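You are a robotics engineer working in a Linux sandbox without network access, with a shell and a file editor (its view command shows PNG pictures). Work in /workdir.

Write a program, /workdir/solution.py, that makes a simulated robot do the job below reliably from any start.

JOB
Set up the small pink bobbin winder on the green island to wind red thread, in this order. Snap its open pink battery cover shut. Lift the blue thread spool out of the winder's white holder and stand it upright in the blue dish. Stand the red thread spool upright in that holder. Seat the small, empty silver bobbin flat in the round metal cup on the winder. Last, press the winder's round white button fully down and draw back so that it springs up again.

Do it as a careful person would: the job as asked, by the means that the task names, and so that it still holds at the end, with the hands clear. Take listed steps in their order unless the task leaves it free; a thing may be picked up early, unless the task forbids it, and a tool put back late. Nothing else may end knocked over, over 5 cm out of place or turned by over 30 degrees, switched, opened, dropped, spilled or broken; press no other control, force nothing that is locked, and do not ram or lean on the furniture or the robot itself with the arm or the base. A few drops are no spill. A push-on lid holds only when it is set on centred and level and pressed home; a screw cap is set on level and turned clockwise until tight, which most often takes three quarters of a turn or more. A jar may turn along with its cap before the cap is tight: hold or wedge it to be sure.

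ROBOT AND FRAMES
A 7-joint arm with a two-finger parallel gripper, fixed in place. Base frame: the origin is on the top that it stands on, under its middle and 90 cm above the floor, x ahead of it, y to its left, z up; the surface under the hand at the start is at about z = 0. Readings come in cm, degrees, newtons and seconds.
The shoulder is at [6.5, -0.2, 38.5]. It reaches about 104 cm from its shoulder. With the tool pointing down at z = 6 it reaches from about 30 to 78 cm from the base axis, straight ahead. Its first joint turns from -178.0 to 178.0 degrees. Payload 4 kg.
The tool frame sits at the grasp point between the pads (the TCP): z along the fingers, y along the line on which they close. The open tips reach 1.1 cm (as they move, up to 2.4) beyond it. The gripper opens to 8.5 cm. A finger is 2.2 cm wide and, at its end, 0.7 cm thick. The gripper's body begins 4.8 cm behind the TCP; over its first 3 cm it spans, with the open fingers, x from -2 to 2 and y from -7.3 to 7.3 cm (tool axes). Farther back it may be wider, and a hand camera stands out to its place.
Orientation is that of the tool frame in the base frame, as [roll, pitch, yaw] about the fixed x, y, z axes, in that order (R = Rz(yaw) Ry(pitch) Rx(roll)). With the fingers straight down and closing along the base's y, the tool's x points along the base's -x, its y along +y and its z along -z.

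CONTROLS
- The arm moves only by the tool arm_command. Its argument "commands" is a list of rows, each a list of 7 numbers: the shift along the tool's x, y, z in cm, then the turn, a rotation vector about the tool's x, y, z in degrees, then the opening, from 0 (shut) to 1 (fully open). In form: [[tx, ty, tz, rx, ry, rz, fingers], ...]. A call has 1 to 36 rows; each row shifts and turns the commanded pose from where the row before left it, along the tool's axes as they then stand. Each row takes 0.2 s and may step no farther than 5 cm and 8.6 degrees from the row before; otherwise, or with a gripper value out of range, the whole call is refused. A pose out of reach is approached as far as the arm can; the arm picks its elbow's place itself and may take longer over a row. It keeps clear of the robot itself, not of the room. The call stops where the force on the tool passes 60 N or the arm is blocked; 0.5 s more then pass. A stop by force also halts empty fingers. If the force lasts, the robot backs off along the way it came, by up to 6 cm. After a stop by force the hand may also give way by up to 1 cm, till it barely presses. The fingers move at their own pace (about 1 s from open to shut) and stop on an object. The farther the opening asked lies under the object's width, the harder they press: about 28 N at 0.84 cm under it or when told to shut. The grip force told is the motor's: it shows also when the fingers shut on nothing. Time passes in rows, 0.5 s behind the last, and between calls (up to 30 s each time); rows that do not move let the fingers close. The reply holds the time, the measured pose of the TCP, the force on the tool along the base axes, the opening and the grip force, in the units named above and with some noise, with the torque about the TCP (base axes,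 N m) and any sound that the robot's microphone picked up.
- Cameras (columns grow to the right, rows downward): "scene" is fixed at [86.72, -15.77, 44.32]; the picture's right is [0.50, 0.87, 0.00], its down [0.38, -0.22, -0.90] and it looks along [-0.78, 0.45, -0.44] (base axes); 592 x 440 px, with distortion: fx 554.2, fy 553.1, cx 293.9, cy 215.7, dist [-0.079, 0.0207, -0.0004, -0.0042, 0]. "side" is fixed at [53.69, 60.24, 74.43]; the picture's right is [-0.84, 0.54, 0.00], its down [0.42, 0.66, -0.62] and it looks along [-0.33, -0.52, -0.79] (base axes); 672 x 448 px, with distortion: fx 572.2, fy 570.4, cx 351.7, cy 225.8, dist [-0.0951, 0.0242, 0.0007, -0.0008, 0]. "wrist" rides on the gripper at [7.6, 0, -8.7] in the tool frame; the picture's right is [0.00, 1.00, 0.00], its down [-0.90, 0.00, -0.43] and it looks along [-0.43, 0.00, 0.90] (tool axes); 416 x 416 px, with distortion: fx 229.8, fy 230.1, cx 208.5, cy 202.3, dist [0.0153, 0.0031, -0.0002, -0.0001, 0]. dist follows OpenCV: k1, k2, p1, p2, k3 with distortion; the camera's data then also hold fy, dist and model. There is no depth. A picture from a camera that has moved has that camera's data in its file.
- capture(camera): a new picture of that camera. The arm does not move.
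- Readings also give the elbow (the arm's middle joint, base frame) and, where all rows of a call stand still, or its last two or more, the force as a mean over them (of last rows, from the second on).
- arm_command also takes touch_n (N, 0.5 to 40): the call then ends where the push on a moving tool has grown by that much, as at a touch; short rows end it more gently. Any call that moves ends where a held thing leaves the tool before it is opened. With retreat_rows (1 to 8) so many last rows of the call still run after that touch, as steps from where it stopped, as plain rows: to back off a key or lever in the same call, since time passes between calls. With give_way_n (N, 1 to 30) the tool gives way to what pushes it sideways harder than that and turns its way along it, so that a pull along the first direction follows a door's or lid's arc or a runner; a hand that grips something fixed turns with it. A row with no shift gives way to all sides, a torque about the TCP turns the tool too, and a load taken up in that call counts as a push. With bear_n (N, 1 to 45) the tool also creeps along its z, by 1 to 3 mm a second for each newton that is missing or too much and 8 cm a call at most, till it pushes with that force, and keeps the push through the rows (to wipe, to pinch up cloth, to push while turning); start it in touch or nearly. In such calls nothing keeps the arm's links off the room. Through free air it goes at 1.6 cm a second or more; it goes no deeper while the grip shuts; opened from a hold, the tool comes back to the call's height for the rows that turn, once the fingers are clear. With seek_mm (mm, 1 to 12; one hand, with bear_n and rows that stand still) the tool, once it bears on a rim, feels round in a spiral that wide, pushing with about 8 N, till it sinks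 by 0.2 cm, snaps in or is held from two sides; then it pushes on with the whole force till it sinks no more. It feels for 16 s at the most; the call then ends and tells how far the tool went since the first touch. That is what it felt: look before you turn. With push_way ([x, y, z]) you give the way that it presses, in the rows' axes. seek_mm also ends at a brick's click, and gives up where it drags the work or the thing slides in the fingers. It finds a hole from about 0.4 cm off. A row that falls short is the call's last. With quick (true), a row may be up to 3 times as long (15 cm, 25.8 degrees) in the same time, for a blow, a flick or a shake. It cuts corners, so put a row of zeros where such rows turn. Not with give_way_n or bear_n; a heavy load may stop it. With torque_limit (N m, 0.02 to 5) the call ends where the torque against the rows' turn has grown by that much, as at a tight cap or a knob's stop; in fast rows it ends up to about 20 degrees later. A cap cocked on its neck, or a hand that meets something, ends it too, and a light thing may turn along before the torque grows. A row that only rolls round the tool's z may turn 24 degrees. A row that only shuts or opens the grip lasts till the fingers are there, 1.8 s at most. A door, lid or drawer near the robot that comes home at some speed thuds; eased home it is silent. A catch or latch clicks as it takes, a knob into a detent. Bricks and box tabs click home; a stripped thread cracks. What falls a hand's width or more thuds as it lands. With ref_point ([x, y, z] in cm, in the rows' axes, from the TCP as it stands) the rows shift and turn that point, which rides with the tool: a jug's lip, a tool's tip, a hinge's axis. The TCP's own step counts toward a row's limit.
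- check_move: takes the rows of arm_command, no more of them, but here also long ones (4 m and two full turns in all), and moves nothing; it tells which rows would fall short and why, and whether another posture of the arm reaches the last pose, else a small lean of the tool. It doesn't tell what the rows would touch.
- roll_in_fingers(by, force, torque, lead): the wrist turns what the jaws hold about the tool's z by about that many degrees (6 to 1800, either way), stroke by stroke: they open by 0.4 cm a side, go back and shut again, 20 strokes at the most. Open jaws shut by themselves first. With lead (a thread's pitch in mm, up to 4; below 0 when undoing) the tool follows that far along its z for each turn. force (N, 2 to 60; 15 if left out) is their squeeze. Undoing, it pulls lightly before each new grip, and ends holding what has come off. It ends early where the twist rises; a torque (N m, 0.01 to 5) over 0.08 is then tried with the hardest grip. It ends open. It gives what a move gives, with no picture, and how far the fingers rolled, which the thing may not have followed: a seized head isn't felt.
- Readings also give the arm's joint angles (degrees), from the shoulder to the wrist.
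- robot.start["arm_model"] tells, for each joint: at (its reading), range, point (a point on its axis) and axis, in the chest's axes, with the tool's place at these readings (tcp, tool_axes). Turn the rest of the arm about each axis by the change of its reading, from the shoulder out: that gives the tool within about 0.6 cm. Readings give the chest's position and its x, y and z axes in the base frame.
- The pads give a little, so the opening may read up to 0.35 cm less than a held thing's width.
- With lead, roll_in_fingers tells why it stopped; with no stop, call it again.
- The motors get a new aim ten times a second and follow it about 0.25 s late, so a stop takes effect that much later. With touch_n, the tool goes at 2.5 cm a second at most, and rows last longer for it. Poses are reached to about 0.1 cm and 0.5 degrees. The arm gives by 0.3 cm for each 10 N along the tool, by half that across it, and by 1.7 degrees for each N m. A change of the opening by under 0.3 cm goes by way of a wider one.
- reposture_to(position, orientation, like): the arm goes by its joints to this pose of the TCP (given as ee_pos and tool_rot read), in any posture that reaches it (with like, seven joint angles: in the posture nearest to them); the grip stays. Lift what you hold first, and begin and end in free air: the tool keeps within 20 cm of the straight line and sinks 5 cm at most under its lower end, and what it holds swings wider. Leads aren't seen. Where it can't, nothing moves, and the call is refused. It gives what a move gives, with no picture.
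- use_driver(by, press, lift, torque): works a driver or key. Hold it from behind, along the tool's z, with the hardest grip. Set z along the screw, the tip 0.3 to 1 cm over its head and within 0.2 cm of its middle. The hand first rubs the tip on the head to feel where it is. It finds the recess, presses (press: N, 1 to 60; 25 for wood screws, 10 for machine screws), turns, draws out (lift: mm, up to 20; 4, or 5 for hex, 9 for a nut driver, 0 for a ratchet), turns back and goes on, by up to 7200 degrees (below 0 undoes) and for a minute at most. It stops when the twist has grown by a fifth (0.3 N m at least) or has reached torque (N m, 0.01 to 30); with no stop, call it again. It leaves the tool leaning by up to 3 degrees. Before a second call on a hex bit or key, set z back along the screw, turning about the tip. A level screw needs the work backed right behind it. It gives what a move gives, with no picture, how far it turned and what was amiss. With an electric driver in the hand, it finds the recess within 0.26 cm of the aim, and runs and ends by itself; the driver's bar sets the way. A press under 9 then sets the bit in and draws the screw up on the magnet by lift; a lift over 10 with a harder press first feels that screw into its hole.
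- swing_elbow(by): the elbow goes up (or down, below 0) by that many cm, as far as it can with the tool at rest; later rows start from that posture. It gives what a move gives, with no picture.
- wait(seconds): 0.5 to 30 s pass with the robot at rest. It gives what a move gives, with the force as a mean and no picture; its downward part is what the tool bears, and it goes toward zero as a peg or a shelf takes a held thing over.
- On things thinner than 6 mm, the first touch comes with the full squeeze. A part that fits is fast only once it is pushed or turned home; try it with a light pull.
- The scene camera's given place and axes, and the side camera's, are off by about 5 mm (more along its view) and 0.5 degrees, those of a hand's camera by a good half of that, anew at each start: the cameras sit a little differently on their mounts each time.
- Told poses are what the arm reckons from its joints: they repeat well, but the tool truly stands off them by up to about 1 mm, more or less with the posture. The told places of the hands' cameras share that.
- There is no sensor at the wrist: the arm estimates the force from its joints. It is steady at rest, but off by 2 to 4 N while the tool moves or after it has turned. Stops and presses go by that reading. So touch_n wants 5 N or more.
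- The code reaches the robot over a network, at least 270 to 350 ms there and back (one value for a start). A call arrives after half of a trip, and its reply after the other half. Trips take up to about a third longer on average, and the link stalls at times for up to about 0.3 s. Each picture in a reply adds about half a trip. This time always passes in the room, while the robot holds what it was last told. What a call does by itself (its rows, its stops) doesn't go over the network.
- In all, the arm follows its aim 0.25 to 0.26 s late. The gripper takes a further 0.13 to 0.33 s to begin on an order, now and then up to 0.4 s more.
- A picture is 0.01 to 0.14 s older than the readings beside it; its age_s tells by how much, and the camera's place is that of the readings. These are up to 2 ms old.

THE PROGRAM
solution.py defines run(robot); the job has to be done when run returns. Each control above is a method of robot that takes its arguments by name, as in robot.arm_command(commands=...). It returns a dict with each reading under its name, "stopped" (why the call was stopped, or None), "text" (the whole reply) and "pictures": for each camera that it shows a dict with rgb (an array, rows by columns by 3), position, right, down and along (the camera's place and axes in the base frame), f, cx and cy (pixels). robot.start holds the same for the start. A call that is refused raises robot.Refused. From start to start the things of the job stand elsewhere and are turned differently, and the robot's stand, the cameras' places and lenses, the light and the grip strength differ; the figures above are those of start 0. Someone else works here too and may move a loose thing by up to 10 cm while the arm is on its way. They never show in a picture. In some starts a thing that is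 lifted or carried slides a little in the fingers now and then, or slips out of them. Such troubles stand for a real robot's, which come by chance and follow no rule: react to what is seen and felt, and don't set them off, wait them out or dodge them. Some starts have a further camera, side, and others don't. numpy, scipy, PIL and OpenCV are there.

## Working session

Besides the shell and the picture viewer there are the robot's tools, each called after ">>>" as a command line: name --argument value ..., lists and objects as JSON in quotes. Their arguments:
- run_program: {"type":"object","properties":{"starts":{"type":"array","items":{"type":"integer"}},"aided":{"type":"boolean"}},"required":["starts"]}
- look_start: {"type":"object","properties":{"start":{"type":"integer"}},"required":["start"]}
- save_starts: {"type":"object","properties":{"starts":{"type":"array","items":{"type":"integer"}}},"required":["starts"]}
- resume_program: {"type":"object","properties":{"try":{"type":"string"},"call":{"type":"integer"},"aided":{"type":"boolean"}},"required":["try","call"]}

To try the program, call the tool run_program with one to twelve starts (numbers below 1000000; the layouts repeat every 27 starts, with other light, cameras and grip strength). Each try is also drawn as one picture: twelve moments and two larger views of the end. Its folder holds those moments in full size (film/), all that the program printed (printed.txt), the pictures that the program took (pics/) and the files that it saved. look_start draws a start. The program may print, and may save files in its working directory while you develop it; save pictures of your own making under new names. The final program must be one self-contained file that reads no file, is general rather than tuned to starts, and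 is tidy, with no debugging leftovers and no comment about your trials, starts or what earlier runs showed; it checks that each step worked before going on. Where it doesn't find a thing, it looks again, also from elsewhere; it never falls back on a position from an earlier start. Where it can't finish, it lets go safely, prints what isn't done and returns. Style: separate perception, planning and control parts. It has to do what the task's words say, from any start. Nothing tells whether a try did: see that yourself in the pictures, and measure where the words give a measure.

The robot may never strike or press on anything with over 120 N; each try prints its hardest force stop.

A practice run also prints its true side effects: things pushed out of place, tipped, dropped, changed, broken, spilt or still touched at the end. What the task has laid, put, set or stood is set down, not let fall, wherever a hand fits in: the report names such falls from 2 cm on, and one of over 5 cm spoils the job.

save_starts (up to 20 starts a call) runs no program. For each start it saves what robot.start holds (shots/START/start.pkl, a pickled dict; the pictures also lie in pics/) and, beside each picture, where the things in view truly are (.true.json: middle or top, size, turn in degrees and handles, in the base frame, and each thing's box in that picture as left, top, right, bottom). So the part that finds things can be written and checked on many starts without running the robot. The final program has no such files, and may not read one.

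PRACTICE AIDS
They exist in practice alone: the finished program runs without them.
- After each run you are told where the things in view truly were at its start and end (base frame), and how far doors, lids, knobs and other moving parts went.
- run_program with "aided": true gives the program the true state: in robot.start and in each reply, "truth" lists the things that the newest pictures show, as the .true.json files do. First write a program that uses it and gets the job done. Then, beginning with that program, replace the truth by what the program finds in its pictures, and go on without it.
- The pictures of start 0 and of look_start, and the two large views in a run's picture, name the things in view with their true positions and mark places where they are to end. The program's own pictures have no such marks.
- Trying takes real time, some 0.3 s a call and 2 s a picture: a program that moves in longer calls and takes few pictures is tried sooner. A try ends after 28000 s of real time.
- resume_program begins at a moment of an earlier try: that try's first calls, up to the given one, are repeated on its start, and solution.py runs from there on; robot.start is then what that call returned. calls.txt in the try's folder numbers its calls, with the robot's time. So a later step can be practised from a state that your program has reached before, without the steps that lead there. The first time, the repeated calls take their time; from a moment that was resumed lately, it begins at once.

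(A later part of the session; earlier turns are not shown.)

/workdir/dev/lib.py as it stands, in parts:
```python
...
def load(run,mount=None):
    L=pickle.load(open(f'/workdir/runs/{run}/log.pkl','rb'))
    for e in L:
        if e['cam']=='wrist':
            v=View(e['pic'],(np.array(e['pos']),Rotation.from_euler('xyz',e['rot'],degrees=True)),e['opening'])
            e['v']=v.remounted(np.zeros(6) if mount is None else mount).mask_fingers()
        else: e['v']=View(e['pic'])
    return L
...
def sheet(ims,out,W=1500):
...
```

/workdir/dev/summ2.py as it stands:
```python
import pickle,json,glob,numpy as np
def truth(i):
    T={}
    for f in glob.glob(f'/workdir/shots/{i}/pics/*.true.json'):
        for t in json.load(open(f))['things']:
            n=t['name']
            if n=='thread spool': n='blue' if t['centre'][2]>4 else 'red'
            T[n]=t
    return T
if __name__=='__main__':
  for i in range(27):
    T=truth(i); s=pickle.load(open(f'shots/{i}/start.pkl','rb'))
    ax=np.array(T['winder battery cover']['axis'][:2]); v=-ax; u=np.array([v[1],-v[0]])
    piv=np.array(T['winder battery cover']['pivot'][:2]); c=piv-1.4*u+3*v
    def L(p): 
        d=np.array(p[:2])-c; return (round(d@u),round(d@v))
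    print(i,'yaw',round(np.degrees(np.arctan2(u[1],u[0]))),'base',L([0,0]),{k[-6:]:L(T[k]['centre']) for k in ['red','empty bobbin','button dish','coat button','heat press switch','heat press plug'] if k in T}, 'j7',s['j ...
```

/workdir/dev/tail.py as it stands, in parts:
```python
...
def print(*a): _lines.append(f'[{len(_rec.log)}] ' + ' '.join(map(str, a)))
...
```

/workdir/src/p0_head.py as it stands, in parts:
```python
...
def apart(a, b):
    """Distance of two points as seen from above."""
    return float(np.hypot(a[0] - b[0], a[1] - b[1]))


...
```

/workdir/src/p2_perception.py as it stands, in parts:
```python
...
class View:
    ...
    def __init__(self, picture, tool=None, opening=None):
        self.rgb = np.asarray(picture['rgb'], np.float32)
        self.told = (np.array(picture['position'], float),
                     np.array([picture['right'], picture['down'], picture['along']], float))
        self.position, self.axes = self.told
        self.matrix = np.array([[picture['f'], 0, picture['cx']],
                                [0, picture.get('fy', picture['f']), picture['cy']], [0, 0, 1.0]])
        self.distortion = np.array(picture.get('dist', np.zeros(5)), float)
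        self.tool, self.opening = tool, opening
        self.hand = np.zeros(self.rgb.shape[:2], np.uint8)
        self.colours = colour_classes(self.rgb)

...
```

View /workdir/dev/a.png

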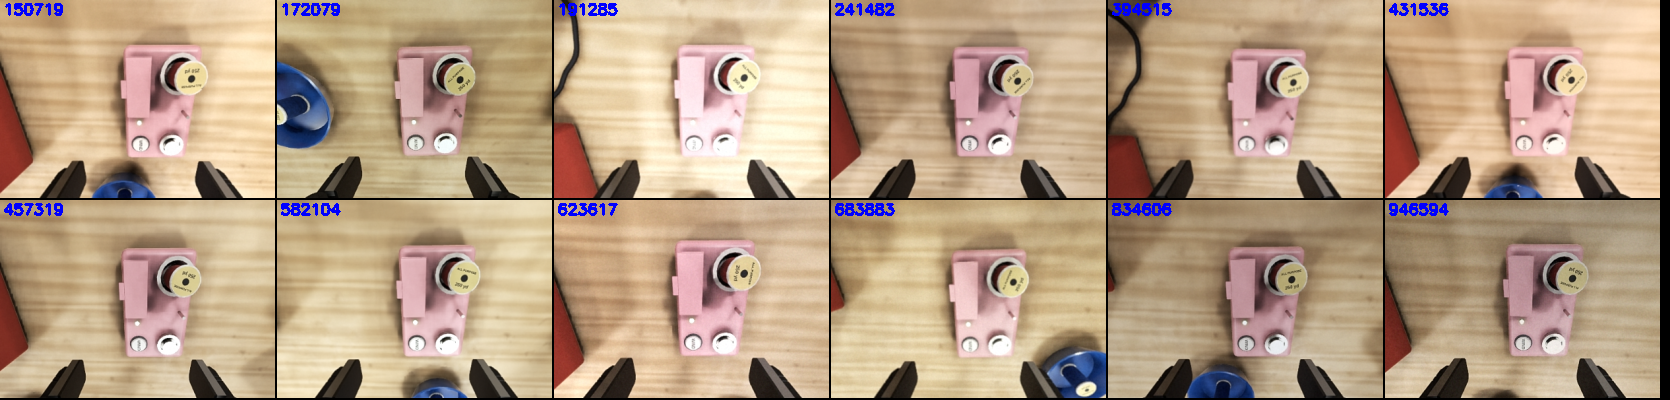

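```bash
cd /workdir/dev; cat > t63.py <<'E'
from lib import *
import json
from PIL import Image
ims=[]
for run,place in (('027_start946594',(53.1,-27.5)),('027_start172079',(40.6,-5.7)),('027_start457319',(13.4,23.0)),('027_start394515',(68.2,7.6))):
    P=sorted(glob.glob(f'/workdir/runs/{run}/pics/*wrist.json')); J=[json.load(open(p)) for p in P]
    near=[i for i,j in enumerate(J) if apart(j['position'],place)<16 and j['position'][2]<19 and apart(np.array(j['position'])+np.array(j['along'])*j['position'][2]/-j['along'][2],place)<7 and j['position'][2]<13.5]
    print(run,[(P[i].split('/')[-1][:3],np.round(J[i]['position'],1).tolist()) for i in near][:4])
    k=near[0]
    for i in (k-1,k,k+1):
        im=np.array(Image.open(P[i][:-4]+'png').convert('RGB')); im=cv2.resize(im,None,fx=.66,fy=.66,interpolation=cv2.INTER_AREA)
        cv2.putText(im,run[9:]+' '+P[i].split('/')[-1][:3],(3,14),0,.5,(0,0,255),2); ims.append(im)
sheet(ims,'a.png',1670)
E
python3 t63.py
```

```text
027_start946594 [('142', [44.4, -18.7, 7.1]), ('185', [41.7, -19.2, 8.5])]
027_start172079 [('112', [44.4, -12.2, 13.5])]
027_start457319 [('186', [19.0, 32.8, 7.8])]
027_start394515 [('193', [57.1, 4.7, 8.6])]
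```

View /workdir/dev/a.png

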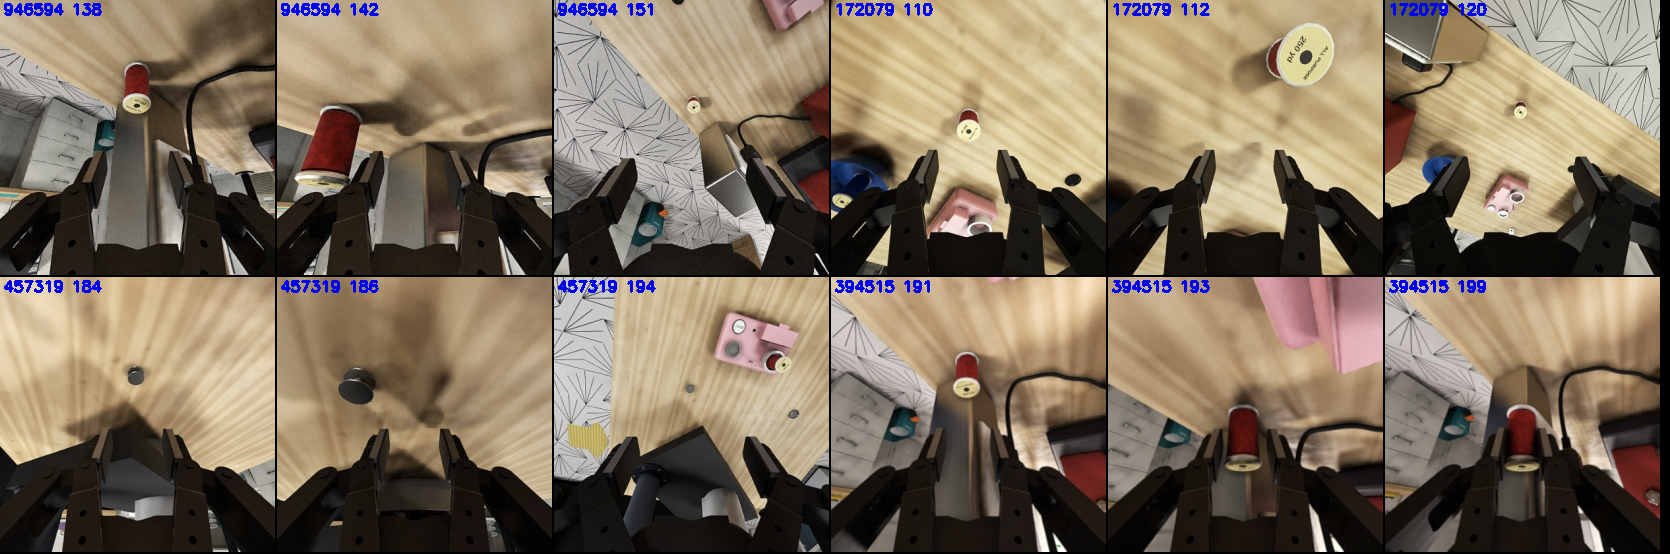

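>>> run_program --starts '[159302,912846,556933,297951,141163,184042,491655,477967,169817,320937,188260,595531]'

```text
start 159302: the program ran to its end; ended at 369 s after 168 calls; force stops 0; side effects: none; picture: runs/028_start159302/film.png
truly, at the start (base frame, cm): winder battery cover middle [44.7, -6.5, 7.2], turned to 90.0 degrees (shut 0.0, open 90.0); thread spool middle [41.2, -8.0, 6.1], turned 0.0 degrees; button dish middle [39.0, 22.9, 1.8], turned -54.0 degrees; thread spool middle [33.9, 4.8, 2.5], turned 109.0 degrees; winder spool holder top [41.2, -8.0, 3.6], turned 90.0 degrees; empty bobbin middle [46.5, 10.8, 0.6], turned -113.0 degrees; inside of the winder spindle top [41.2, 1.0, 4.1], turned 90.0 degrees; winder button middle [45.4, 1.3, 3.9], slid to -0.0 (shut 0.0, open 0.3); heat press plug middle [59.5, -20.8, 12.7], turned 180.0 degrees; coat button middle [30.0, -22.5, 0.2], turned 0.0 degrees; rechargeable battery middle [45.6, -6.4, 4.3], turned 90.0 degrees; heat press cord middle [62.1, -14.5, 2.5]; bobbin winder middle [43.0, -3.5, 3.0], turned 90.0 degrees
truly, at the end (base frame, cm): winder battery cover middle [46.3, -6.5, 5.0], turned to -0.0 degrees (shut 0.0, open 90.0); thread spool middle [39.0, 22.8, 2.9], turned -30.0 degrees; button dish middle [39.0, 22.9, 1.8], turned -54.0 degrees; thread spool middle [41.2, -7.9, 6.1], turned 50.0 degrees; winder spool holder top [41.2, -8.0, 3.6], turned 90.0 degrees; empty bobbin middle [41.2, 1.0, 4.7], turned -58.0 degrees; inside of the winder spindle top [41.2, 1.0, 4.1], turned 90.0 degrees; winder button middle [45.4, 1.3, 3.9], slid to -0.0 (shut 0.0, open 0.3); winder spindle middle [41.2, 1.0, 4.1], turned to 9783.3 degrees (shut 0.0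, open 360.0); bobbin winder middle [43.0, -3.5, 3.0], turned 90.0 degrees; heat press plug middle [59.5, -20.8, 12.7], turned 180.0 degrees; heat press switch middle [68.6, 8.9, 15.9], turned to -0.0 degrees (shut 0.0, open 50.0); heat press cord middle [62.1, -14.5, 2.5]; heat press dial middle [68.6, 14.1, 5.5], turned to 0.0 degrees (shut 0.0, open 180.0); coat button middle [30.0, -22.5, 0.2], turned 0.0 degrees; heat press middle [83.7, 1.5, 8.5], turned -180.0 degrees
truly, parts that move: winder battery cover turns from 0 (shut) to 90 (open) degrees: 90 at the start, -0 to 90 on the way, -0 at the end; winder button slides from 0 (shut) to 3 (open) mm: -0 at the start, -0 to 3.1 on the way, -0 at the end; winder spindle turns from 0 (shut) to 360 (open) degrees: 0 at the start, 0 to 9783.3 on the way, 9783.3 at the end; heat press switch turns from 0 (shut) to 50 (open) degrees: -0 at the start, -0 to -0 on the way, -0 at the end; heat press dial turns from 0 (shut) to 180 (open) degrees: 0 at the start, 0 to 0 on the way, 0 at the end; winder battery bay spring slides from 0 (shut) to 3 (open) mm: 1.7 at the start, 1.7 to 1.7 on the way, 1.7 at the end; heat press lid turns from 0 (shut) to 58 (open) degrees: 57.7 at the start, 57.7 to 57.7 on the way, 57.7 at the end
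The winder is set up.

start 912846: the program ran to its end; ended at 393 s after 173 calls; force stops 0; side effects: none; picture: runs/028_start912846/film.png
truly, at the start (base frame, cm): winder battery cover middle [40.0, 1.0, 7.2], turned to 90.0 degrees (shut 0.0, open 90.0); thread spool middle [36.5, -0.5, 6.1], turned 0.0 degrees; button dish middle [34.2, 20.2, 1.8], turned 100.0 degrees; thread spool middle [40.8, -14.7, 2.5], turned -26.0 degrees; winder spool holder top [36.5, -0.5, 3.6], turned 90.0 degrees; empty bobbin middle [52.6, 8.8, 0.6], turned 82.0 degrees; inside of the winder spindle top [36.5, 8.5, 4.1], turned 90.0 degrees; winder button middle [40.7, 8.8, 3.9], slid to -0.0 (shut 0.0, open 0.3); winder spindle middle [36.5, 8.5, 4.1], turned to 0.0 degrees (shut 0.0, open 360.0); bobbin winder middle [38.3, 4.0, 3.0], turned 90.0 degrees; rechargeable battery middle [40.9, 1.1, 4.3], turned 90.0 degrees
truly, at the end (base frame, cm): winder battery cover middle [41.6, 1.0, 5.0], turned to -0.0 degrees (shut 0.0, open 90.0); thread spool middle [34.3, 20.1, 2.9], turned 78.0 degrees; button dish middle [34.2, 20.2, 1.8], turned 100.0 degrees; thread spool middle [36.5, -0.4, 6.1], turned -12.0 degrees; winder spool holder top [36.5, -0.5, 3.6], turned 90.0 degrees; empty bobbin middle [36.5, 8.6, 4.7], turned 99.0 degrees; inside of the winder spindle top [36.5, 8.5, 4.1], turned 90.0 degrees; winder button middle [40.7, 8.8, 3.9], slid to -0.0 (shut 0.0, open 0.3); winder spindle middle [36.5, 8.5, 4.1], turned to 9769.2 degrees (shut 0.0, open 360.0); bobbin winder middle [38.3, 4.0, 3.0], turned 90.0 degrees; heat press switch middle [68.6, 3.9, 15.9], turned to -0.0 degrees (shut 0.0, open 50.0); heat press dial middle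 [68.6, 9.1, 5.5], turned to 0.0 degrees (shut 0.0, open 180.0); coat button middle [25.3, -15.0, 0.2], turned 0.0 degrees; heat press plug middle [59.5, -25.8, 12.7], turned 180.0 degrees; heat press cord middle [62.1, -19.5, 2.5]
truly, parts that move: winder battery cover turns from 0 (shut) to 90 (open) degrees: 90 at the start, -0 to 90 on the way, -0 at the end; winder button slides from 0 (shut) to 3 (open) mm: -0 at the start, -0 to 3.1 on the way, -0 at the end; winder spindle turns from 0 (shut) to 360 (open) degrees: 0 at the start, 0 to 9769.2 on the way, 9769.2 at the end; heat press switch turns from 0 (shut) to 50 (open) degrees: -0 at the start, -0 to -0 on the way, -0 at the end; heat press dial turns from 0 (shut) to 180 (open) degrees: 0 at the start, 0 to 0 on the way, 0 at the end; winder battery bay spring slides from 0 (shut) to 3 (open) mm: 1.7 at the start, 1.7 to 1.7 on the way, 1.7 at the end; heat press lid turns from 0 (shut) to 58 (open) degrees: 57.7 at the start, 57.7 to 57.7 on the way, 57.7 at the end
The winder is set up.

start 556933: the program ran to its end; ended at 438 s after 194 calls; force stops 0; side effects: none; picture: runs/028_start556933/film.png
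truly, at the start (base frame, cm): winder battery cover middle [44.7, 0.0, 7.2], turned to 90.0 degrees (shut 0.0, open 90.0); thread spool middle [41.2, -1.5, 6.1], turned 0.0 degrees; button dish middle [52.9, 27.0, 1.8], turned -10.0 degrees; thread spool middle [58.4, 2.1, 2.5], turned -119.0 degrees; winder spool holder top [41.2, -1.5, 3.6], turned 90.0 degrees; empty bobbin middle [58.5, 15.0, 0.6], turned -157.0 degrees; inside of the winder spindle top [41.2, 7.5, 4.1], turned 90.0 degrees; winder button middle [45.4, 7.8, 3.9], slid to -0.0 (shut 0.0, open 0.3); heat press plug middle [59.5, -20.8, 12.7], turned 180.0 degrees; coat button middle [30.0, -16.0, 0.2], turned 0.0 degrees; heat press cord middle [62.1, -14.5, 2.5]; rechargeable battery middle [45.6, 0.1, 4.3], turned 90.0 degrees; bobbin winder middle [43.0, 3.0, 3.0], turned 90.0 degrees; winder spindle middle [41.2, 7.5, 4.1], turned to 0.0 degrees (shut 0.0, open 360.0)
truly, at the end (base frame, cm): winder battery cover middle [46.3, 0.0, 5.0], turned to -0.0 degrees (shut 0.0, open 90.0); thread spool middle [52.8, 26.9, 2.9], turned 0.0 degrees; button dish middle [52.9, 27.0, 1.8], turned -10.0 degrees; thread spool middle [41.3, -1.3, 6.1], turned -53.0 degrees; winder spool holder top [41.2, -1.5, 3.6], turned 90.0 degrees; empty bobbin middle [41.2, 7.6, 4.7], turned -10.0 degrees; inside of the winder spindle top [41.2, 7.5, 4.1], turned 90.0 degrees; winder button middle [45.4, 7.8, 3.9], slid to -0.0 (shut 0.0, open 0.3); winder spindle middle [41.2, 7.5, 4.1], turned to 10047.0 degrees (shut 0.0, open 360.0); bobbin winder middle [43.0, 3.0, 3.0], turned 90.0 degrees; heat press switch middle [68.6, 8.9, 15.9], turned to -0.0 degrees (shut 0.0, open 50.0); heat press plug middle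 [59.5, -20.8, 12.7], turned 180.0 degrees; heat press dial middle [68.6, 14.1, 5.5], turned to 0.0 degrees (shut 0.0, open 180.0); heat press cord middle [62.1, -14.5, 2.5]; coat button middle [30.0, -16.0, 0.2], turned 0.0 degrees; heat press middle [83.7, 1.5, 8.5], turned -180.0 degrees
truly, parts that move: winder battery cover turns from 0 (shut) to 90 (open) degrees: 90 at the start, -0 to 90 on the way, -0 at the end; winder button slides from 0 (shut) to 3 (open) mm: -0 at the start, -0 to 3.1 on the way, -0 at the end; winder spindle turns from 0 (shut) to 360 (open) degrees: 0 at the start, -2.4 to 10047 on the way, 10047 at the end; heat press switch turns from 0 (shut) to 50 (open) degrees: -0 at the start, -0 to -0 on the way, -0 at the end; heat press dial turns from 0 (shut) to 180 (open) degrees: 0 at the start, 0 to 0 on the way, 0 at the end; winder battery bay spring slides from 0 (shut) to 3 (open) mm: 1.7 at the start, 1.7 to 1.7 on the way, 1.7 at the end; heat press lid turns from 0 (shut) to 58 (open) degrees: 57.7 at the start, 57.7 to 57.7 on the way, 57.7 at the end; top island drawer slides from 0 (shut) to 408 (open) mm: 0 at the start, 0 to 0 on the way, 0 at the end
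The winder is set up.

start 297951: the program ran to its end; ended at 409 s after 185 calls; force stops 0; side effects: none; picture: runs/028_start297951/film.png
truly, at the start (base frame, cm): winder battery cover middle [44.7, -3.3, 7.2], turned to 90.0 degrees (shut 0.0, open 90.0); thread spool middle [41.2, -4.8, 6.1], turned 0.0 degrees; button dish middle [52.8, 20.8, 1.8], turned -160.0 degrees; thread spool middle [23.8, -22.0, 2.5], turned 162.0 degrees; winder spool holder top [41.2, -4.8, 3.6], turned 90.0 degrees; empty bobbin middle [31.2, 12.9, 0.6], turned -65.0 degrees; inside of the winder spindle top [41.2, 4.2, 4.1], turned 90.0 degrees; winder button middle [45.4, 4.5, 3.9], slid to -0.0 (shut 0.0, open 0.3); winder spindle middle [41.2, 4.2, 4.1], turned to 0.0 degrees (shut 0.0, open 360.0)
truly, at the end (base frame, cm): winder battery cover middle [46.3, -3.3, 5.0], turned to -0.0 degrees (shut 0.0, open 90.0); thread spool middle [52.7, 20.6, 2.9], turned -75.0 degrees; button dish middle [52.8, 20.8, 1.8], turned -160.0 degrees; thread spool middle [41.2, -4.7, 6.1], turned 102.0 degrees; winder spool holder top [41.2, -4.8, 3.6], turned 90.0 degrees; empty bobbin middle [41.3, 4.2, 4.7], turned 55.0 degrees; inside of the winder spindle top [41.2, 4.2, 4.1], turned 90.0 degrees; winder button middle [45.4, 4.5, 3.9], slid to -0.0 (shut 0.0, open 0.3); winder spindle middle [41.2, 4.2, 4.1], turned to 9976.2 degrees (shut 0.0, open 360.0); bobbin winder middle [43.0, -0.3, 3.0], turned 90.0 degrees; heat press switch middle [68.6, 3.9, 15.9], turned to -0.0 degrees (shut 0.0, open 50.0); heat press dial middle [68.6, 9.1, 5.5], turned to 0.0 degrees (shut 0.0, open 180.0); heat press plug middle [59.5, -25.8, 12.7], turned 180.0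 degrees; heat press cord middle [62.1, -19.5, 2.5]; coat button middle [30.0, -19.3, 0.2], turned 0.0 degrees; heat press middle [83.7, -3.5, 8.5], turned -180.0 degrees
truly, parts that move: winder battery cover turns from 0 (shut) to 90 (open) degrees: 90 at the start, -0 to 90 on the way, -0 at the end; winder button slides from 0 (shut) to 3 (open) mm: -0 at the start, -0 to 3.1 on the way, -0 at the end; winder spindle turns from 0 (shut) to 360 (open) degrees: 0 at the start, -0.1 to 9976.2 on the way, 9976.2 at the end; heat press switch turns from 0 (shut) to 50 (open) degrees: -0 at the start, -0 to -0 on the way, -0 at the end; heat press dial turns from 0 (shut) to 180 (open) degrees: 0 at the start, 0 to 0 on the way, 0 at the end; heat press lid turns from 0 (shut) to 58 (open) degrees: 57.7 at the start, 57.7 to 57.7 on the way, 57.7 at the end; winder battery bay spring slides from 0 (shut) to 3 (open) mm: 1.7 at the start, 1.7 to 1.7 on the way, 1.7 at the end; top island drawer slides from 0 (shut) to 408 (open) mm: 0 at the start, 0 to 0 on the way, 0 at the end
The winder is set up.

start 141163: the program ran to its end; ended at 386 s after 179 calls; force stops 0; side effects: none; picture: runs/028_start141163/film.png
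truly, at the start (base frame, cm): winder battery cover middle [47.9, 15.3, 7.2], turned to 90.0 degrees (shut 0.0, open 90.0); thread spool middle [46.5, 11.8, 6.1], turned 45.0 degrees; button dish middle [21.6, 26.8, 1.8], turned 52.0 degrees; thread spool middle [41.6, -16.3, 2.5], turned -62.0 degrees; winder spool holder top [46.5, 11.8, 3.6], turned 135.0 degrees; empty bobbin middle [31.4, 45.4, 0.6], turned -67.0 degrees; inside of the winder spindle top [40.1, 18.2, 4.1], turned 135.0 degrees; winder button middle [42.9, 21.4, 3.9], slid to -0.0 (shut 0.0, open 0.3); coat button middle [48.8, -6.4, 0.2], turned 45.0 degrees; heat press plug middle [70.9, 13.3, 12.7], turned -135.0 degrees; rechargeable battery middle [48.5, 16.0, 4.3], turned 135.0 degrees; bobbin winder middle [44.5, 16.3, 3.0], turned 135.0 degrees; winder spindle middle [40.1, 18.2, 4.1], turned to 0.0 degrees (shut 0.0, open 360.0); heat press cord middle [68.3, 19.5, 2.5]
truly, at the end (base frame, cm): winder battery cover middle [49.0, 16.5, 5.0], turned to -0.0 degrees (shut 0.0, open 90.0); thread spool middle [21.7, 26.8, 2.9], turned 104.0 degrees; button dish middle [21.6, 26.8, 1.8], turned 52.0 degrees; thread spool middle [46.5, 11.9, 6.1], turned -136.0 degrees; winder spool holder top [46.5, 11.8, 3.6], turned 135.0 degrees; empty bobbin middle [40.1, 18.2, 4.7], turned -41.0 degrees; inside of the winder spindle top [40.1, 18.2, 4.1], turned 135.0 degrees; winder button middle [42.9, 21.4, 3.9], slid to -0.0 (shut 0.0, open 0.3); winder spindle middle [40.1, 18.2, 4.1], turned to 9731.6 degrees (shut 0.0, open 360.0); bobbin winder middle [44.6, 16.3, 3.0], turned 135.0 degrees; heat press switch middle [56.4, 40.7, 15.9], turned to -0.0 degrees (shut 0.0, open 50.0); heat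 press plug middle [70.9, 13.3, 12.7], turned -135.0 degrees; heat press cord middle [68.3, 19.5, 2.5]; heat press dial middle [52.7, 44.4, 5.5], turned to 0.0 degrees (shut 0.0, open 180.0); coat button middle [48.8, -6.4, 0.2], turned 45.0 degrees; heat press middle [72.3, 46.1, 8.5], turned -135.0 degrees
truly, parts that move: winder battery cover turns from 0 (shut) to 90 (open) degrees: 90 at the start, -0 to 90 on the way, -0 at the end; winder button slides from 0 (shut) to 3 (open) mm: -0 at the start, -0 to 3.1 on the way, -0 at the end; winder spindle turns from 0 (shut) to 360 (open) degrees: 0 at the start, 0 to 9731.6 on the way, 9731.6 at the end; heat press switch turns from 0 (shut) to 50 (open) degrees: -0 at the start, -0 to -0 on the way, -0 at the end; heat press dial turns from 0 (shut) to 180 (open) degrees: 0 at the start, 0 to 0 on the way, 0 at the end; winder battery bay spring slides from 0 (shut) to 3 (open) mm: 1.7 at the start, 1.7 to 1.7 on the way, 1.7 at the end; heat press lid turns from 0 (shut) to 58 (open) degrees: 57.7 at the start, 57.7 to 57.7 on the way, 57.7 at the end; top island drawer slides from 0 (shut) to 408 (open) mm: 0 at the start, 0 to 0 on the way, 0 at the end
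The winder is set up.

start 184042: the program ran to its end; ended at 531 s after 242 calls; force stops 0; side effects: none; picture: runs/028_start184042/film.png
truly, at the start (base frame, cm): winder battery cover middle [11.3, -44.7, 7.2], turned to 90.0 degrees (shut 0.0, open 90.0); thread spool middle [9.8, -41.2, 6.1], turned -90.0 degrees; button dish middle [30.3, -50.0, 1.8], turned -90.0 degrees; thread spool middle [10.1, -31.4, 2.5], turned -158.0 degrees; winder spool holder top [9.8, -41.2, 3.6], turned 0.0 degrees; empty bobbin middle [15.1, -23.4, 0.6], turned 157.0 degrees; inside of the winder spindle top [18.8, -41.2, 4.1], turned 0.0 degrees; winder button middle [19.1, -45.4, 3.9], slid to -0.0 (shut 0.0, open 0.3); winder spindle middle [18.8, -41.2, 4.1], turned to 0.0 degrees (shut 0.0, open 360.0); bobbin winder middle [14.3, -43.0, 3.0], turned 0.0 degrees; heat press switch middle [8.9, -68.7, 15.9], turned to -0.0 degrees (shut 0.0, open 50.0); heat press dial middle [14.1, -68.7, 5.5], turned to 0.0 degrees (shut 0.0, open 180.0)
truly, at the end (base frame, cm): winder battery cover middle [11.2, -46.3, 5.0], turned to -0.0 degrees (shut 0.0, open 90.0); thread spool middle [30.4, -50.1, 2.9], turned -17.0 degrees; button dish middle [30.3, -50.0, 1.8], turned -90.0 degrees; thread spool middle [9.8, -41.3, 6.1], turned -71.0 degrees; winder spool holder top [9.8, -41.2, 3.6], turned -1.0 degrees; empty bobbin middle [18.8, -41.3, 4.7], turned -6.0 degrees; inside of the winder spindle top [18.8, -41.3, 4.1], turned -1.0 degrees; winder button middle [19.0, -45.5, 3.9], slid to -0.0 (shut 0.0, open 0.3); winder spindle middle [18.8, -41.3, 4.1], turned to 9961.4 degrees (shut 0.0, open 360.0); bobbin winder middle [14.3, -43.1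, 3.0], turned -1.0 degrees; heat press switch middle [8.9, -68.7, 15.9], turned to -0.0 degrees (shut 0.0, open 50.0); heat press dial middle [14.1, -68.7, 5.5], turned to 0.0 degrees (shut 0.0, open 180.0); coat button middle [-4.7, -30.0, 0.2], turned -90.0 degrees; heat press plug middle [-20.8, -59.5, 12.7], turned 90.0 degrees; heat press cord middle [-14.5, -62.1, 2.5]; heat press middle [1.5, -83.8, 8.5], turned 90.0 degrees
truly, parts that move: winder battery cover turns from 0 (shut) to 90 (open) degrees: 90 at the start, -0 to 90 on the way, -0 at the end; winder button slides from 0 (shut) to 3 (open) mm: -0 at the start, -0 to 3.1 on the way, -0 at the end; winder spindle turns from 0 (shut) to 360 (open) degrees: 0 at the start, -1 to 9961.4 on the way, 9961.4 at the end; heat press switch turns from 0 (shut) to 50 (open) degrees: -0 at the start, -0 to -0 on the way, -0 at the end; heat press dial turns from 0 (shut) to 180 (open) degrees: 0 at the start, 0 to 0 on the way, 0 at the end; heat press lid turns from 0 (shut) to 58 (open) degrees: 57.7 at the start, 57.7 to 57.7 on the way, 57.7 at the end; winder battery bay spring slides from 0 (shut) to 3 (open) mm: 1.7 at the start, 1.7 to 1.7 on the way, 1.7 at the end; top island drawer slides from 0 (shut) to 408 (open) mm: 0 at the start, 0 to 0 on the way, 0 at the end
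Setback: the red spool slipped out of the fingers.
The winder is set up.

start 491655: the program ran to its end; ended at 382 s after 172 calls; force stops 0; side effects: none; picture: runs/028_start491655/film.png
truly, at the start (base frame, cm): winder battery cover middle [44.7, -5.4, 7.2], turned to 90.0 degrees (shut 0.0, open 90.0); thread spool middle [41.2, -6.9, 6.1], turned 0.0 degrees; button dish middle [47.8, 15.7, 1.8], turned 156.0 degrees; thread spool middle [54.7, -19.6, 2.5], turned -122.0 degrees; winder spool holder top [41.2, -6.9, 3.6], turned 90.0 degrees; empty bobbin middle [36.0, 8.3, 0.6], turned -139.0 degrees; inside of the winder spindle top [41.2, 2.1, 4.1], turned 90.0 degrees; winder button middle [45.4, 2.4, 3.9], slid to -0.0 (shut 0.0, open 0.3); heat press plug middle [59.5, -20.8, 12.7], turned 180.0 degrees; rechargeable battery middle [45.6, -5.3, 4.3], turned 90.0 degrees; coat button middle [30.0, -21.4, 0.2], turned 0.0 degrees; bobbin winder middle [43.0, -2.4, 3.0], turned 90.0 degrees; winder spindle middle [41.2, 2.1, 4.1], turned to 0.0 degrees (shut 0.0, open 360.0); heat press cord middle [62.1, -14.5, 2.5]
truly, at the end (base frame, cm): winder battery cover middle [46.3, -5.4, 5.0], turned to -0.0 degrees (shut 0.0, open 90.0); thread spool middle [47.9, 15.9, 2.9], turned 120.0 degrees; button dish middle [47.8, 15.7, 1.8], turned 156.0 degrees; thread spool middle [41.2, -6.8, 6.1], turned 13.0 degrees; winder spool holder top [41.2, -6.9, 3.6], turned 90.0 degrees; empty bobbin middle [41.2, 2.0, 4.7], turned 18.0 degrees; inside of the winder spindle top [41.2, 2.1, 4.1], turned 90.0 degrees; winder button middle [45.4, 2.4, 3.9], slid to -0.0 (shut 0.0, open 0.3); winder spindle middle [41.2, 2.1,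 4.1], turned to 9896.6 degrees (shut 0.0, open 360.0); bobbin winder middle [43.0, -2.4, 3.0], turned 90.0 degrees; heat press switch middle [68.6, 8.9, 15.9], turned to -0.0 degrees (shut 0.0, open 50.0); heat press plug middle [59.5, -20.8, 12.7], turned 180.0 degrees; heat press cord middle [62.1, -14.5, 2.5]; heat press dial middle [68.6, 14.1, 5.5], turned to 0.0 degrees (shut 0.0, open 180.0); coat button middle [30.0, -21.4, 0.2], turned 0.0 degrees; heat press middle [83.7, 1.5, 8.5], turned -180.0 degrees
truly, parts that move: winder battery cover turns from 0 (shut) to 90 (open) degrees: 90 at the start, -0 to 90 on the way, -0 at the end; winder button slides from 0 (shut) to 3 (open) mm: -0 at the start, -0 to 3.1 on the way, -0 at the end; winder spindle turns from 0 (shut) to 360 (open) degrees: 0 at the start, -0.4 to 9896.6 on the way, 9896.6 at the end; heat press switch turns from 0 (shut) to 50 (open) degrees: -0 at the start, -0 to -0 on the way, -0 at the end; heat press dial turns from 0 (shut) to 180 (open) degrees: 0 at the start, 0 to 0 on the way, 0 at the end; winder battery bay spring slides from 0 (shut) to 3 (open) mm: 1.7 at the start, 1.7 to 1.7 on the way, 1.7 at the end; heat press lid turns from 0 (shut) to 58 (open) degrees: 57.7 at the start, 57.7 to 57.7 on the way, 57.7 at the end
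The winder is set up.

start 477967: the program ran to its end; ended at 444 s after 189 calls; force stops 0; side effects: none; picture: runs/028_start477967/film.png
truly, at the start (base frame, cm): winder battery cover middle [49.6, 1.0, 7.2], turned to 90.0 degrees (shut 0.0, open 90.0); thread spool middle [46.1, -0.5, 6.1], turned 0.0 degrees; button dish middle [49.9, 25.1, 1.8], turned 89.0 degrees; thread spool middle [37.2, -30.3, 2.5], turned 66.0 degrees; winder spool holder top [46.1, -0.5, 3.6], turned 90.0 degrees; empty bobbin middle [31.0, 21.5, 0.6], turned -136.0 degrees; inside of the winder spindle top [46.1, 8.5, 4.1], turned 90.0 degrees; winder button middle [50.3, 8.8, 3.9], slid to -0.0 (shut 0.0, open 0.3); heat press switch middle [68.6, 3.9, 15.9], turned to -0.0 degrees (shut 0.0, open 50.0); heat press plug middle [59.5, -25.8, 12.7], turned 180.0 degrees; rechargeable battery middle [50.5, 1.1, 4.3], turned 90.0 degrees; heat press cord middle [62.1, -19.5, 2.5]; bobbin winder middle [47.9, 4.0, 3.0], turned 90.0 degrees; winder spindle middle [46.1, 8.5, 4.1], turned to 0.0 degrees (shut 0.0, open 360.0); heat press dial middle [68.6, 9.1, 5.5], turned to 0.0 degrees (shut 0.0, open 180.0); heat press lid middle [89.0, -5.0, 28.5], turned to 57.7 degrees (shut 0.0, open 58.0)
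truly, at the end (base frame, cm): winder battery cover middle [51.2, 0.9, 5.0], turned to -0.0 degrees (shut 0.0, open 90.0); thread spool middle [50.0, 25.0, 2.9], turned -1.0 degrees; button dish middle [49.9, 25.1, 1.8], turned 89.0 degrees; thread spool middle [46.1, -0.5, 6.1], turned -128.0 degrees; winder spool holder top [46.1, -0.5, 3.6], turned 89.0 degrees; empty bobbin middle [46.3, 8.4, 4.7], turned 115.0 degrees; inside of the winder spindle top [46.2, 8.5, 4.1], turned 89.0 degrees; winder button middle [50.4, 8.7, 3.9], slid to -0.0 (shut 0.0, open 0.3); heat press switch middle [68.6, 3.9, 15.9], turned to -0.0 degrees (shut 0.0, open 50.0); winder spindle middle [46.2, 8.5, 4.1], turned to 10031.6 degrees (shut 0.0, open 360.0); bobbin winder middle [48.0, 4.0, 3.0], turned 89.0 degrees; heat press dial middle [68.6, 9.1, 5.5], turned to 0.0 degrees (shut 0.0, open 180.0); heat press plug middle [59.5, -25.8, 12.7], turned 180.0 degrees; heat press cord middle [62.1, -19.5, 2.5]; coat button middle [34.9, -15.0, 0.2], turned 0.0 degrees; heat press middle [83.7, -3.5, 8.5], turned -180.0 degrees
truly, parts that move: winder battery cover turns from 0 (shut) to 90 (open) degrees: 90 at the start, -0 to 90 on the way, -0 at the end; winder button slides from 0 (shut) to 3 (open) mm: -0 at the start, -0 to 3.1 on the way, -0 at the end; heat press switch turns from 0 (shut) to 50 (open) degrees: -0 at the start, -0 to -0 on the way, -0 at the end; winder spindle turns from 0 (shut) to 360 (open) degrees: 0 at the start, -2.3 to 10031.6 on the way, 10031.6 at the end; heat press dial turns from 0 (shut) to 180 (open) degrees: 0 at the start, 0 to 0 on the way, 0 at the end; heat press lid turns from 0 (shut) to 58 (open) degrees: 57.7 at the start, 57.7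 to 57.7 on the way, 57.7 at the end; winder battery bay spring slides from 0 (shut) to 3 (open) mm: 1.7 at the start, 1.7 to 1.7 on the way, 1.7 at the end; top island drawer slides from 0 (shut) to 408 (open) mm: 0 at the start, 0 to 0 on the way, 0 at the end
The winder is set up.

start 169817: the program ran to its end; ended at 403 s after 181 calls; force stops 0; side effects: none; picture: runs/028_start169817/film.png
truly, at the start (base frame, cm): winder battery cover middle [44.7, -3.9, 7.2], turned to 90.0 degrees (shut 0.0, open 90.0); thread spool middle [41.2, -5.4, 6.1], turned 0.0 degrees; button dish middle [36.4, 19.9, 1.8], turned -161.0 degrees; thread spool middle [32.3, -0.2, 2.5], turned -12.0 degrees; winder spool holder top [41.2, -5.4, 3.6], turned 90.0 degrees; empty bobbin middle [14.7, 28.5, 0.6], turned -1.0 degrees; inside of the winder spindle top [41.2, 3.6, 4.1], turned 90.0 degrees; winder button middle [45.4, 3.9, 3.9], slid to -0.0 (shut 0.0, open 0.3); winder spindle middle [41.2, 3.6, 4.1], turned to 0.0 degrees (shut 0.0, open 360.0); bobbin winder middle [43.0, -0.9, 3.0], turned 90.0 degrees; rechargeable battery middle [45.6, -3.8, 4.3], turned 90.0 degrees; heat press switch middle [68.6, 8.9, 15.9], turned to -0.0 degrees (shut 0.0, open 50.0); heat press dial middle [68.6, 14.1, 5.5], turned to 0.0 degrees (shut 0.0, open 180.0)
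truly, at the end (base frame, cm): winder battery cover middle [46.3, -3.9, 5.0], turned to -0.0 degrees (shut 0.0, open 90.0); thread spool middle [36.3, 19.8, 2.9], turned -45.0 degrees; button dish middle [36.4, 19.9, 1.8], turned -161.0 degrees; thread spool middle [41.2, -5.5, 6.1], turned -102.0 degrees; winder spool holder top [41.2, -5.4, 3.6], turned 90.0 degrees; empty bobbin middle [41.2, 3.7, 4.7], turned -41.0 degrees; inside of the winder spindle top [41.2, 3.6, 4.1], turned 90.0 degrees; winder button middle [45.4, 3.9, 3.9], slid to -0.0 (shut 0.0, open 0.3); winder spindle middle [41.2, 3.6, 4.1], turned to 9768.0 degrees (shut 0.0, open 360.0); bobbin winder middle [43.0, -0.9, 3.0], turned 90.0 degrees; heat press switch middle [68.6, 8.9, 15.9], turned to -0.0 degrees (shut 0.0, open 50.0); heat press plug middle [59.5, -20.8, 12.7], turned 180.0 degrees; heat press cord middle [62.1, -14.5, 2.5]; heat press dial middle [68.6, 14.1, 5.5], turned to 0.0 degrees (shut 0.0, open 180.0); coat button middle [30.0, -19.9, 0.2], turned 0.0 degrees; heat press middle [83.7, 1.5, 8.5], turned -180.0 degrees
truly, parts that move: winder battery cover turns from 0 (shut) to 90 (open) degrees: 90 at the start, -0 to 90 on the way, -0 at the end; winder button slides from 0 (shut) to 3 (open) mm: -0 at the start, -0 to 3.1 on the way, -0 at the end; winder spindle turns from 0 (shut) to 360 (open) degrees: 0 at the start, 0 to 9768 on the way, 9768 at the end; heat press switch turns from 0 (shut) to 50 (open) degrees: -0 at the start, -0 to -0 on the way, -0 at the end; heat press dial turns from 0 (shut) to 180 (open) degrees: 0 at the start, 0 to 0 on the way, 0 at the end; winder battery bay spring slides from 0 (shut) to 3 (open) mm: 1.7 at the start, 1.7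 to 1.7 on the way, 1.7 at the end
The winder is set up.

start 320937: the program ran to its end; ended at 406 s after 182 calls; force stops 0; side effects: none; picture: runs/028_start320937/film.png
truly, at the start (base frame, cm): winder battery cover middle [34.6, 11.0, 7.2], turned to 90.0 degrees (shut 0.0, open 90.0); thread spool middle [31.1, 9.5, 6.1], turned 0.0 degrees; button dish middle [54.6, 15.1, 1.8], turned -111.0 degrees; thread spool middle [44.5, 3.6, 2.5], turned -60.0 degrees; winder spool holder top [31.1, 9.5, 3.6], turned 90.0 degrees; empty bobbin middle [10.1, 36.8, 0.6], turned -33.0 degrees; inside of the winder spindle top [31.1, 18.5, 4.1], turned 90.0 degrees; winder button middle [35.3, 18.8, 3.9], slid to -0.0 (shut 0.0, open 0.3); heat press plug middle [59.5, -15.8, 12.7], turned 180.0 degrees; heat press cord middle [62.1, -9.5, 2.5]; heat press switch middle [68.6, 13.9, 15.9], turned to -0.0 degrees (shut 0.0, open 50.0); heat press lid middle [89.0, 5.0, 28.5], turned to 57.7 degrees (shut 0.0, open 58.0); rechargeable battery middle [35.5, 11.1, 4.3], turned 90.0 degrees; heat press middle [83.7, 6.5, 8.5], turned -180.0 degrees; heat press dial middle [68.6, 19.1, 5.5], turned to 0.0 degrees (shut 0.0, open 180.0); bobbin winder middle [32.9, 14.0, 3.0], turned 90.0 degrees
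truly, at the end (base frame, cm): winder battery cover middle [36.2, 11.0, 5.0], turned to -0.0 degrees (shut 0.0, open 90.0); thread spool middle [54.6, 15.0, 2.9], turned -30.0 degrees; button dish middle [54.6, 15.1, 1.8], turned -111.0 degrees; thread spool middle [31.2, 9.6, 6.1], turned -91.0 degrees; winder spool holder top [31.1, 9.5, 3.6], turned 90.0 degrees; empty bobbin middle [31.1, 18.5, 4.7], turned 21.0 degrees; inside of the winder spindle top [31.1, 18.5, 4.1], turned 90.0 degrees; winder button middle [35.3, 18.8, 3.9], slid to -0.0 (shut 0.0, open 0.3); winder spindle middle [31.1, 18.5, 4.1], turned to 9896.3 degrees (shut 0.0, open 360.0); bobbin winder middle [32.9, 14.0, 3.0], turned 90.0 degrees; heat press switch middle [68.6, 13.9, 15.9], turned to -0.0 degrees (shut 0.0, open 50.0); coat button middle [19.9, -5.0, 0.2], turned 0.0 degrees; heat press dial middle [68.6, 19.1, 5.5], turned to 0.0 degrees (shut 0.0, open 180.0); heat press plug middle [59.5, -15.8, 12.7], turned 180.0 degrees; heat press cord middle [62.1, -9.5, 2.5]
truly, parts that move: winder battery cover turns from 0 (shut) to 90 (open) degrees: 90 at the start, -0 to 90 on the way, -0 at the end; winder button slides from 0 (shut) to 3 (open) mm: -0 at the start, -0 to 3.1 on the way, -0 at the end; heat press switch turns from 0 (shut) to 50 (open) degrees: -0 at the start, -0 to -0 on the way, -0 at the end; heat press lid turns from 0 (shut) to 58 (open) degrees: 57.7 at the start, 57.7 to 57.7 on the way, 57.7 at the end; heat press dial turns from 0 (shut) to 180 (open) degrees: 0 at the start, 0 to 0 on the way, 0 at the end; winder spindle turns from 0 (shut) to 360 (open) degrees: 0 at the start, -1.3 to 9896.3 on the way, 9896.3 at the end; winder battery bay spring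 slides from 0 (shut) to 3 (open) mm: 1.7 at the start, 1.7 to 1.7 on the way, 1.7 at the end; top island drawer slides from 0 (shut) to 408 (open) mm: 0 at the start, 0 to 0 on the way, 0 at the end
The winder is set up.

start 188260: the program ran to its end; ended at 414 s after 189 calls; force stops 0; side effects: none; picture: runs/028_start188260/film.png
truly, at the start (base frame, cm): winder battery cover middle [44.7, -8.7, 7.2], turned to 90.0 degrees (shut 0.0, open 90.0); thread spool middle [41.2, -10.2, 6.1], turned 0.0 degrees; button dish middle [50.2, 22.8, 1.8], turned 22.0 degrees; thread spool middle [31.4, -7.9, 2.5], turned -106.0 degrees; winder spool holder top [41.2, -10.2, 3.6], turned 90.0 degrees; empty bobbin middle [38.4, 10.4, 0.6], turned 114.0 degrees; inside of the winder spindle top [41.2, -1.2, 4.1], turned 90.0 degrees; winder button middle [45.4, -0.9, 3.9], slid to -0.0 (shut 0.0, open 0.3); heat press plug middle [59.5, -25.8, 12.7], turned 180.0 degrees; coat button middle [30.0, -24.7, 0.2], turned 0.0 degrees; rechargeable battery middle [45.6, -8.6, 4.3], turned 90.0 degrees; bobbin winder middle [43.0, -5.7, 3.0], turned 90.0 degrees; winder spindle middle [41.2, -1.2, 4.1], turned to 0.0 degrees (shut 0.0, open 360.0); heat press cord middle [62.1, -19.5, 2.5]
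truly, at the end (base frame, cm): winder battery cover middle [46.3, -8.7, 5.0], turned to -0.0 degrees (shut 0.0, open 90.0); thread spool middle [50.0, 22.7, 2.9], turned 15.0 degrees; button dish middle [50.2, 22.8, 1.8], turned 22.0 degrees; thread spool middle [41.2, -10.0, 6.1], turned -166.0 degrees; winder spool holder top [41.2, -10.2, 3.6], turned 90.0 degrees; empty bobbin middle [41.2, -1.2, 4.7], turned 106.0 degrees; inside of the winder spindle top [41.2, -1.2, 4.1], turned 90.0 degrees; winder button middle [45.4, -0.9, 3.9], slid to -0.0 (shut 0.0, open 0.3); winder spindle middle [41.2, -1.2, 4.1], turned to 9832.4 degrees (shut 0.0, open 360.0); bobbin winder middle [43.0, -5.7, 3.0], turned 90.0 degrees; heat press switch middle [68.6, 3.9, 15.9], turned to -0.0 degrees (shut 0.0, open 50.0); heat press plug middle [59.5, -25.8, 12.7], turned 180.0 degrees; heat press cord middle [62.1, -19.5, 2.5]; heat press dial middle [68.6, 9.1, 5.5], turned to 0.0 degrees (shut 0.0, open 180.0); coat button middle [30.0, -24.7, 0.2], turned 0.0 degrees; heat press middle [83.7, -3.5, 8.5], turned -180.0 degrees
truly, parts that move: winder battery cover turns from 0 (shut) to 90 (open) degrees: 90 at the start, -0 to 90 on the way, -0 at the end; winder button slides from 0 (shut) to 3 (open) mm: -0 at the start, -0 to 3.1 on the way, -0 at the end; winder spindle turns from 0 (shut) to 360 (open) degrees: 0 at the start, 0 to 9832.4 on the way, 9832.4 at the end; heat press switch turns from 0 (shut) to 50 (open) degrees: -0 at the start, -0 to -0 on the way, -0 at the end; heat press dial turns from 0 (shut) to 180 (open) degrees: 0 at the start, 0 to 0 on the way, 0 at the end; winder battery bay spring slides from 0 (shut) to 3 (open) mm: 1.7 at the start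, 1.7 to 1.7 on the way, 1.7 at the end; heat press lid turns from 0 (shut) to 58 (open) degrees: 57.7 at the start, 57.7 to 57.7 on the way, 57.7 at the end; top island drawer slides from 0 (shut) to 408 (open) mm: 0 at the start, 0 to 0 on the way, 0 at the end
Setback: the bobbin isn't between the fingers.
The winder is set up.

start 595531: the program ran to its end; ended at 401 s after 174 calls; force stops 0; side effects: none; picture: runs/028_start595531/film.png
truly, at the start (base frame, cm): winder battery cover middle [32.3, 6.0, 7.2], turned to 90.0 degrees (shut 0.0, open 90.0); thread spool middle [28.8, 4.5, 6.1], turned 0.0 degrees; button dish middle [46.1, 6.2, 1.8], turned 129.0 degrees; thread spool middle [44.6, -11.9, 2.5], turned -36.0 degrees; winder spool holder top [28.8, 4.5, 3.6], turned 90.0 degrees; empty bobbin middle [27.8, 29.6, 0.6], turned 173.0 degrees; inside of the winder spindle top [28.8, 13.5, 4.1], turned 90.0 degrees; winder button middle [33.0, 13.8, 3.9], slid to -0.0 (shut 0.0, open 0.3); winder spindle middle [28.8, 13.5, 4.1], turned to 0.0 degrees (shut 0.0, open 360.0); bobbin winder middle [30.6, 9.0, 3.0], turned 90.0 degrees; rechargeable battery middle [33.2, 6.1, 4.3], turned 90.0 degrees
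truly, at the end (base frame, cm): winder battery cover middle [33.9, 6.0, 5.0], turned to -0.0 degrees (shut 0.0, open 90.0); thread spool middle [45.9, 6.2, 2.9], turned -163.0 degrees; button dish middle [46.1, 6.2, 1.8], turned 129.0 degrees; thread spool middle [28.8, 4.6, 6.1], turned -126.0 degrees; winder spool holder top [28.8, 4.5, 3.6], turned 90.0 degrees; empty bobbin middle [28.8, 13.5, 4.7], turned 178.0 degrees; inside of the winder spindle top [28.8, 13.5, 4.1], turned 90.0 degrees; winder button middle [33.0, 13.8, 3.9], slid to -0.0 (shut 0.0, open 0.3); winder spindle middle [28.8, 13.5, 4.1], turned to 9890.5 degrees (shut 0.0, open 360.0); bobbin winder middle [30.6, 9.0, 3.0], turned 90.0 degrees; coat button middle [17.6, -10.0, 0.2], turned 0.0 degrees; heat press switch middle [68.6, 8.9, 15.9], turned to -0.0 degrees (shut 0.0, open 50.0); heat press dial middle [68.6, 14.1, 5.5], turned to 0.0 degrees (shut 0.0, open 180.0); heat press plug middle [59.5, -20.8, 12.7], turned 180.0 degrees; heat press cord middle [62.1, -14.5, 2.5]
truly, parts that move: winder battery cover turns from 0 (shut) to 90 (open) degrees: 90 at the start, -0 to 90 on the way, -0 at the end; winder button slides from 0 (shut) to 3 (open) mm: -0 at the start, -0 to 3.1 on the way, -0 at the end; winder spindle turns from 0 (shut) to 360 (open) degrees: 0 at the start, 0 to 9890.5 on the way, 9890.5 at the end; heat press switch turns from 0 (shut) to 50 (open) degrees: -0 at the start, -0 to -0 on the way, -0 at the end; heat press dial turns from 0 (shut) to 180 (open) degrees: 0 at the start, 0 to 0 on the way, 0 at the end; winder battery bay spring slides from 0 (shut) to 3 (open) mm: 1.7 at the start, 1.7 to 1.7 on the way, 1.7 at the end; heat press lid turns from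 0 (shut) to 58 (open) degrees: 57.7 at the start, 57.7 to 57.7 on the way, 57.7 at the end
The winder is set up.
```

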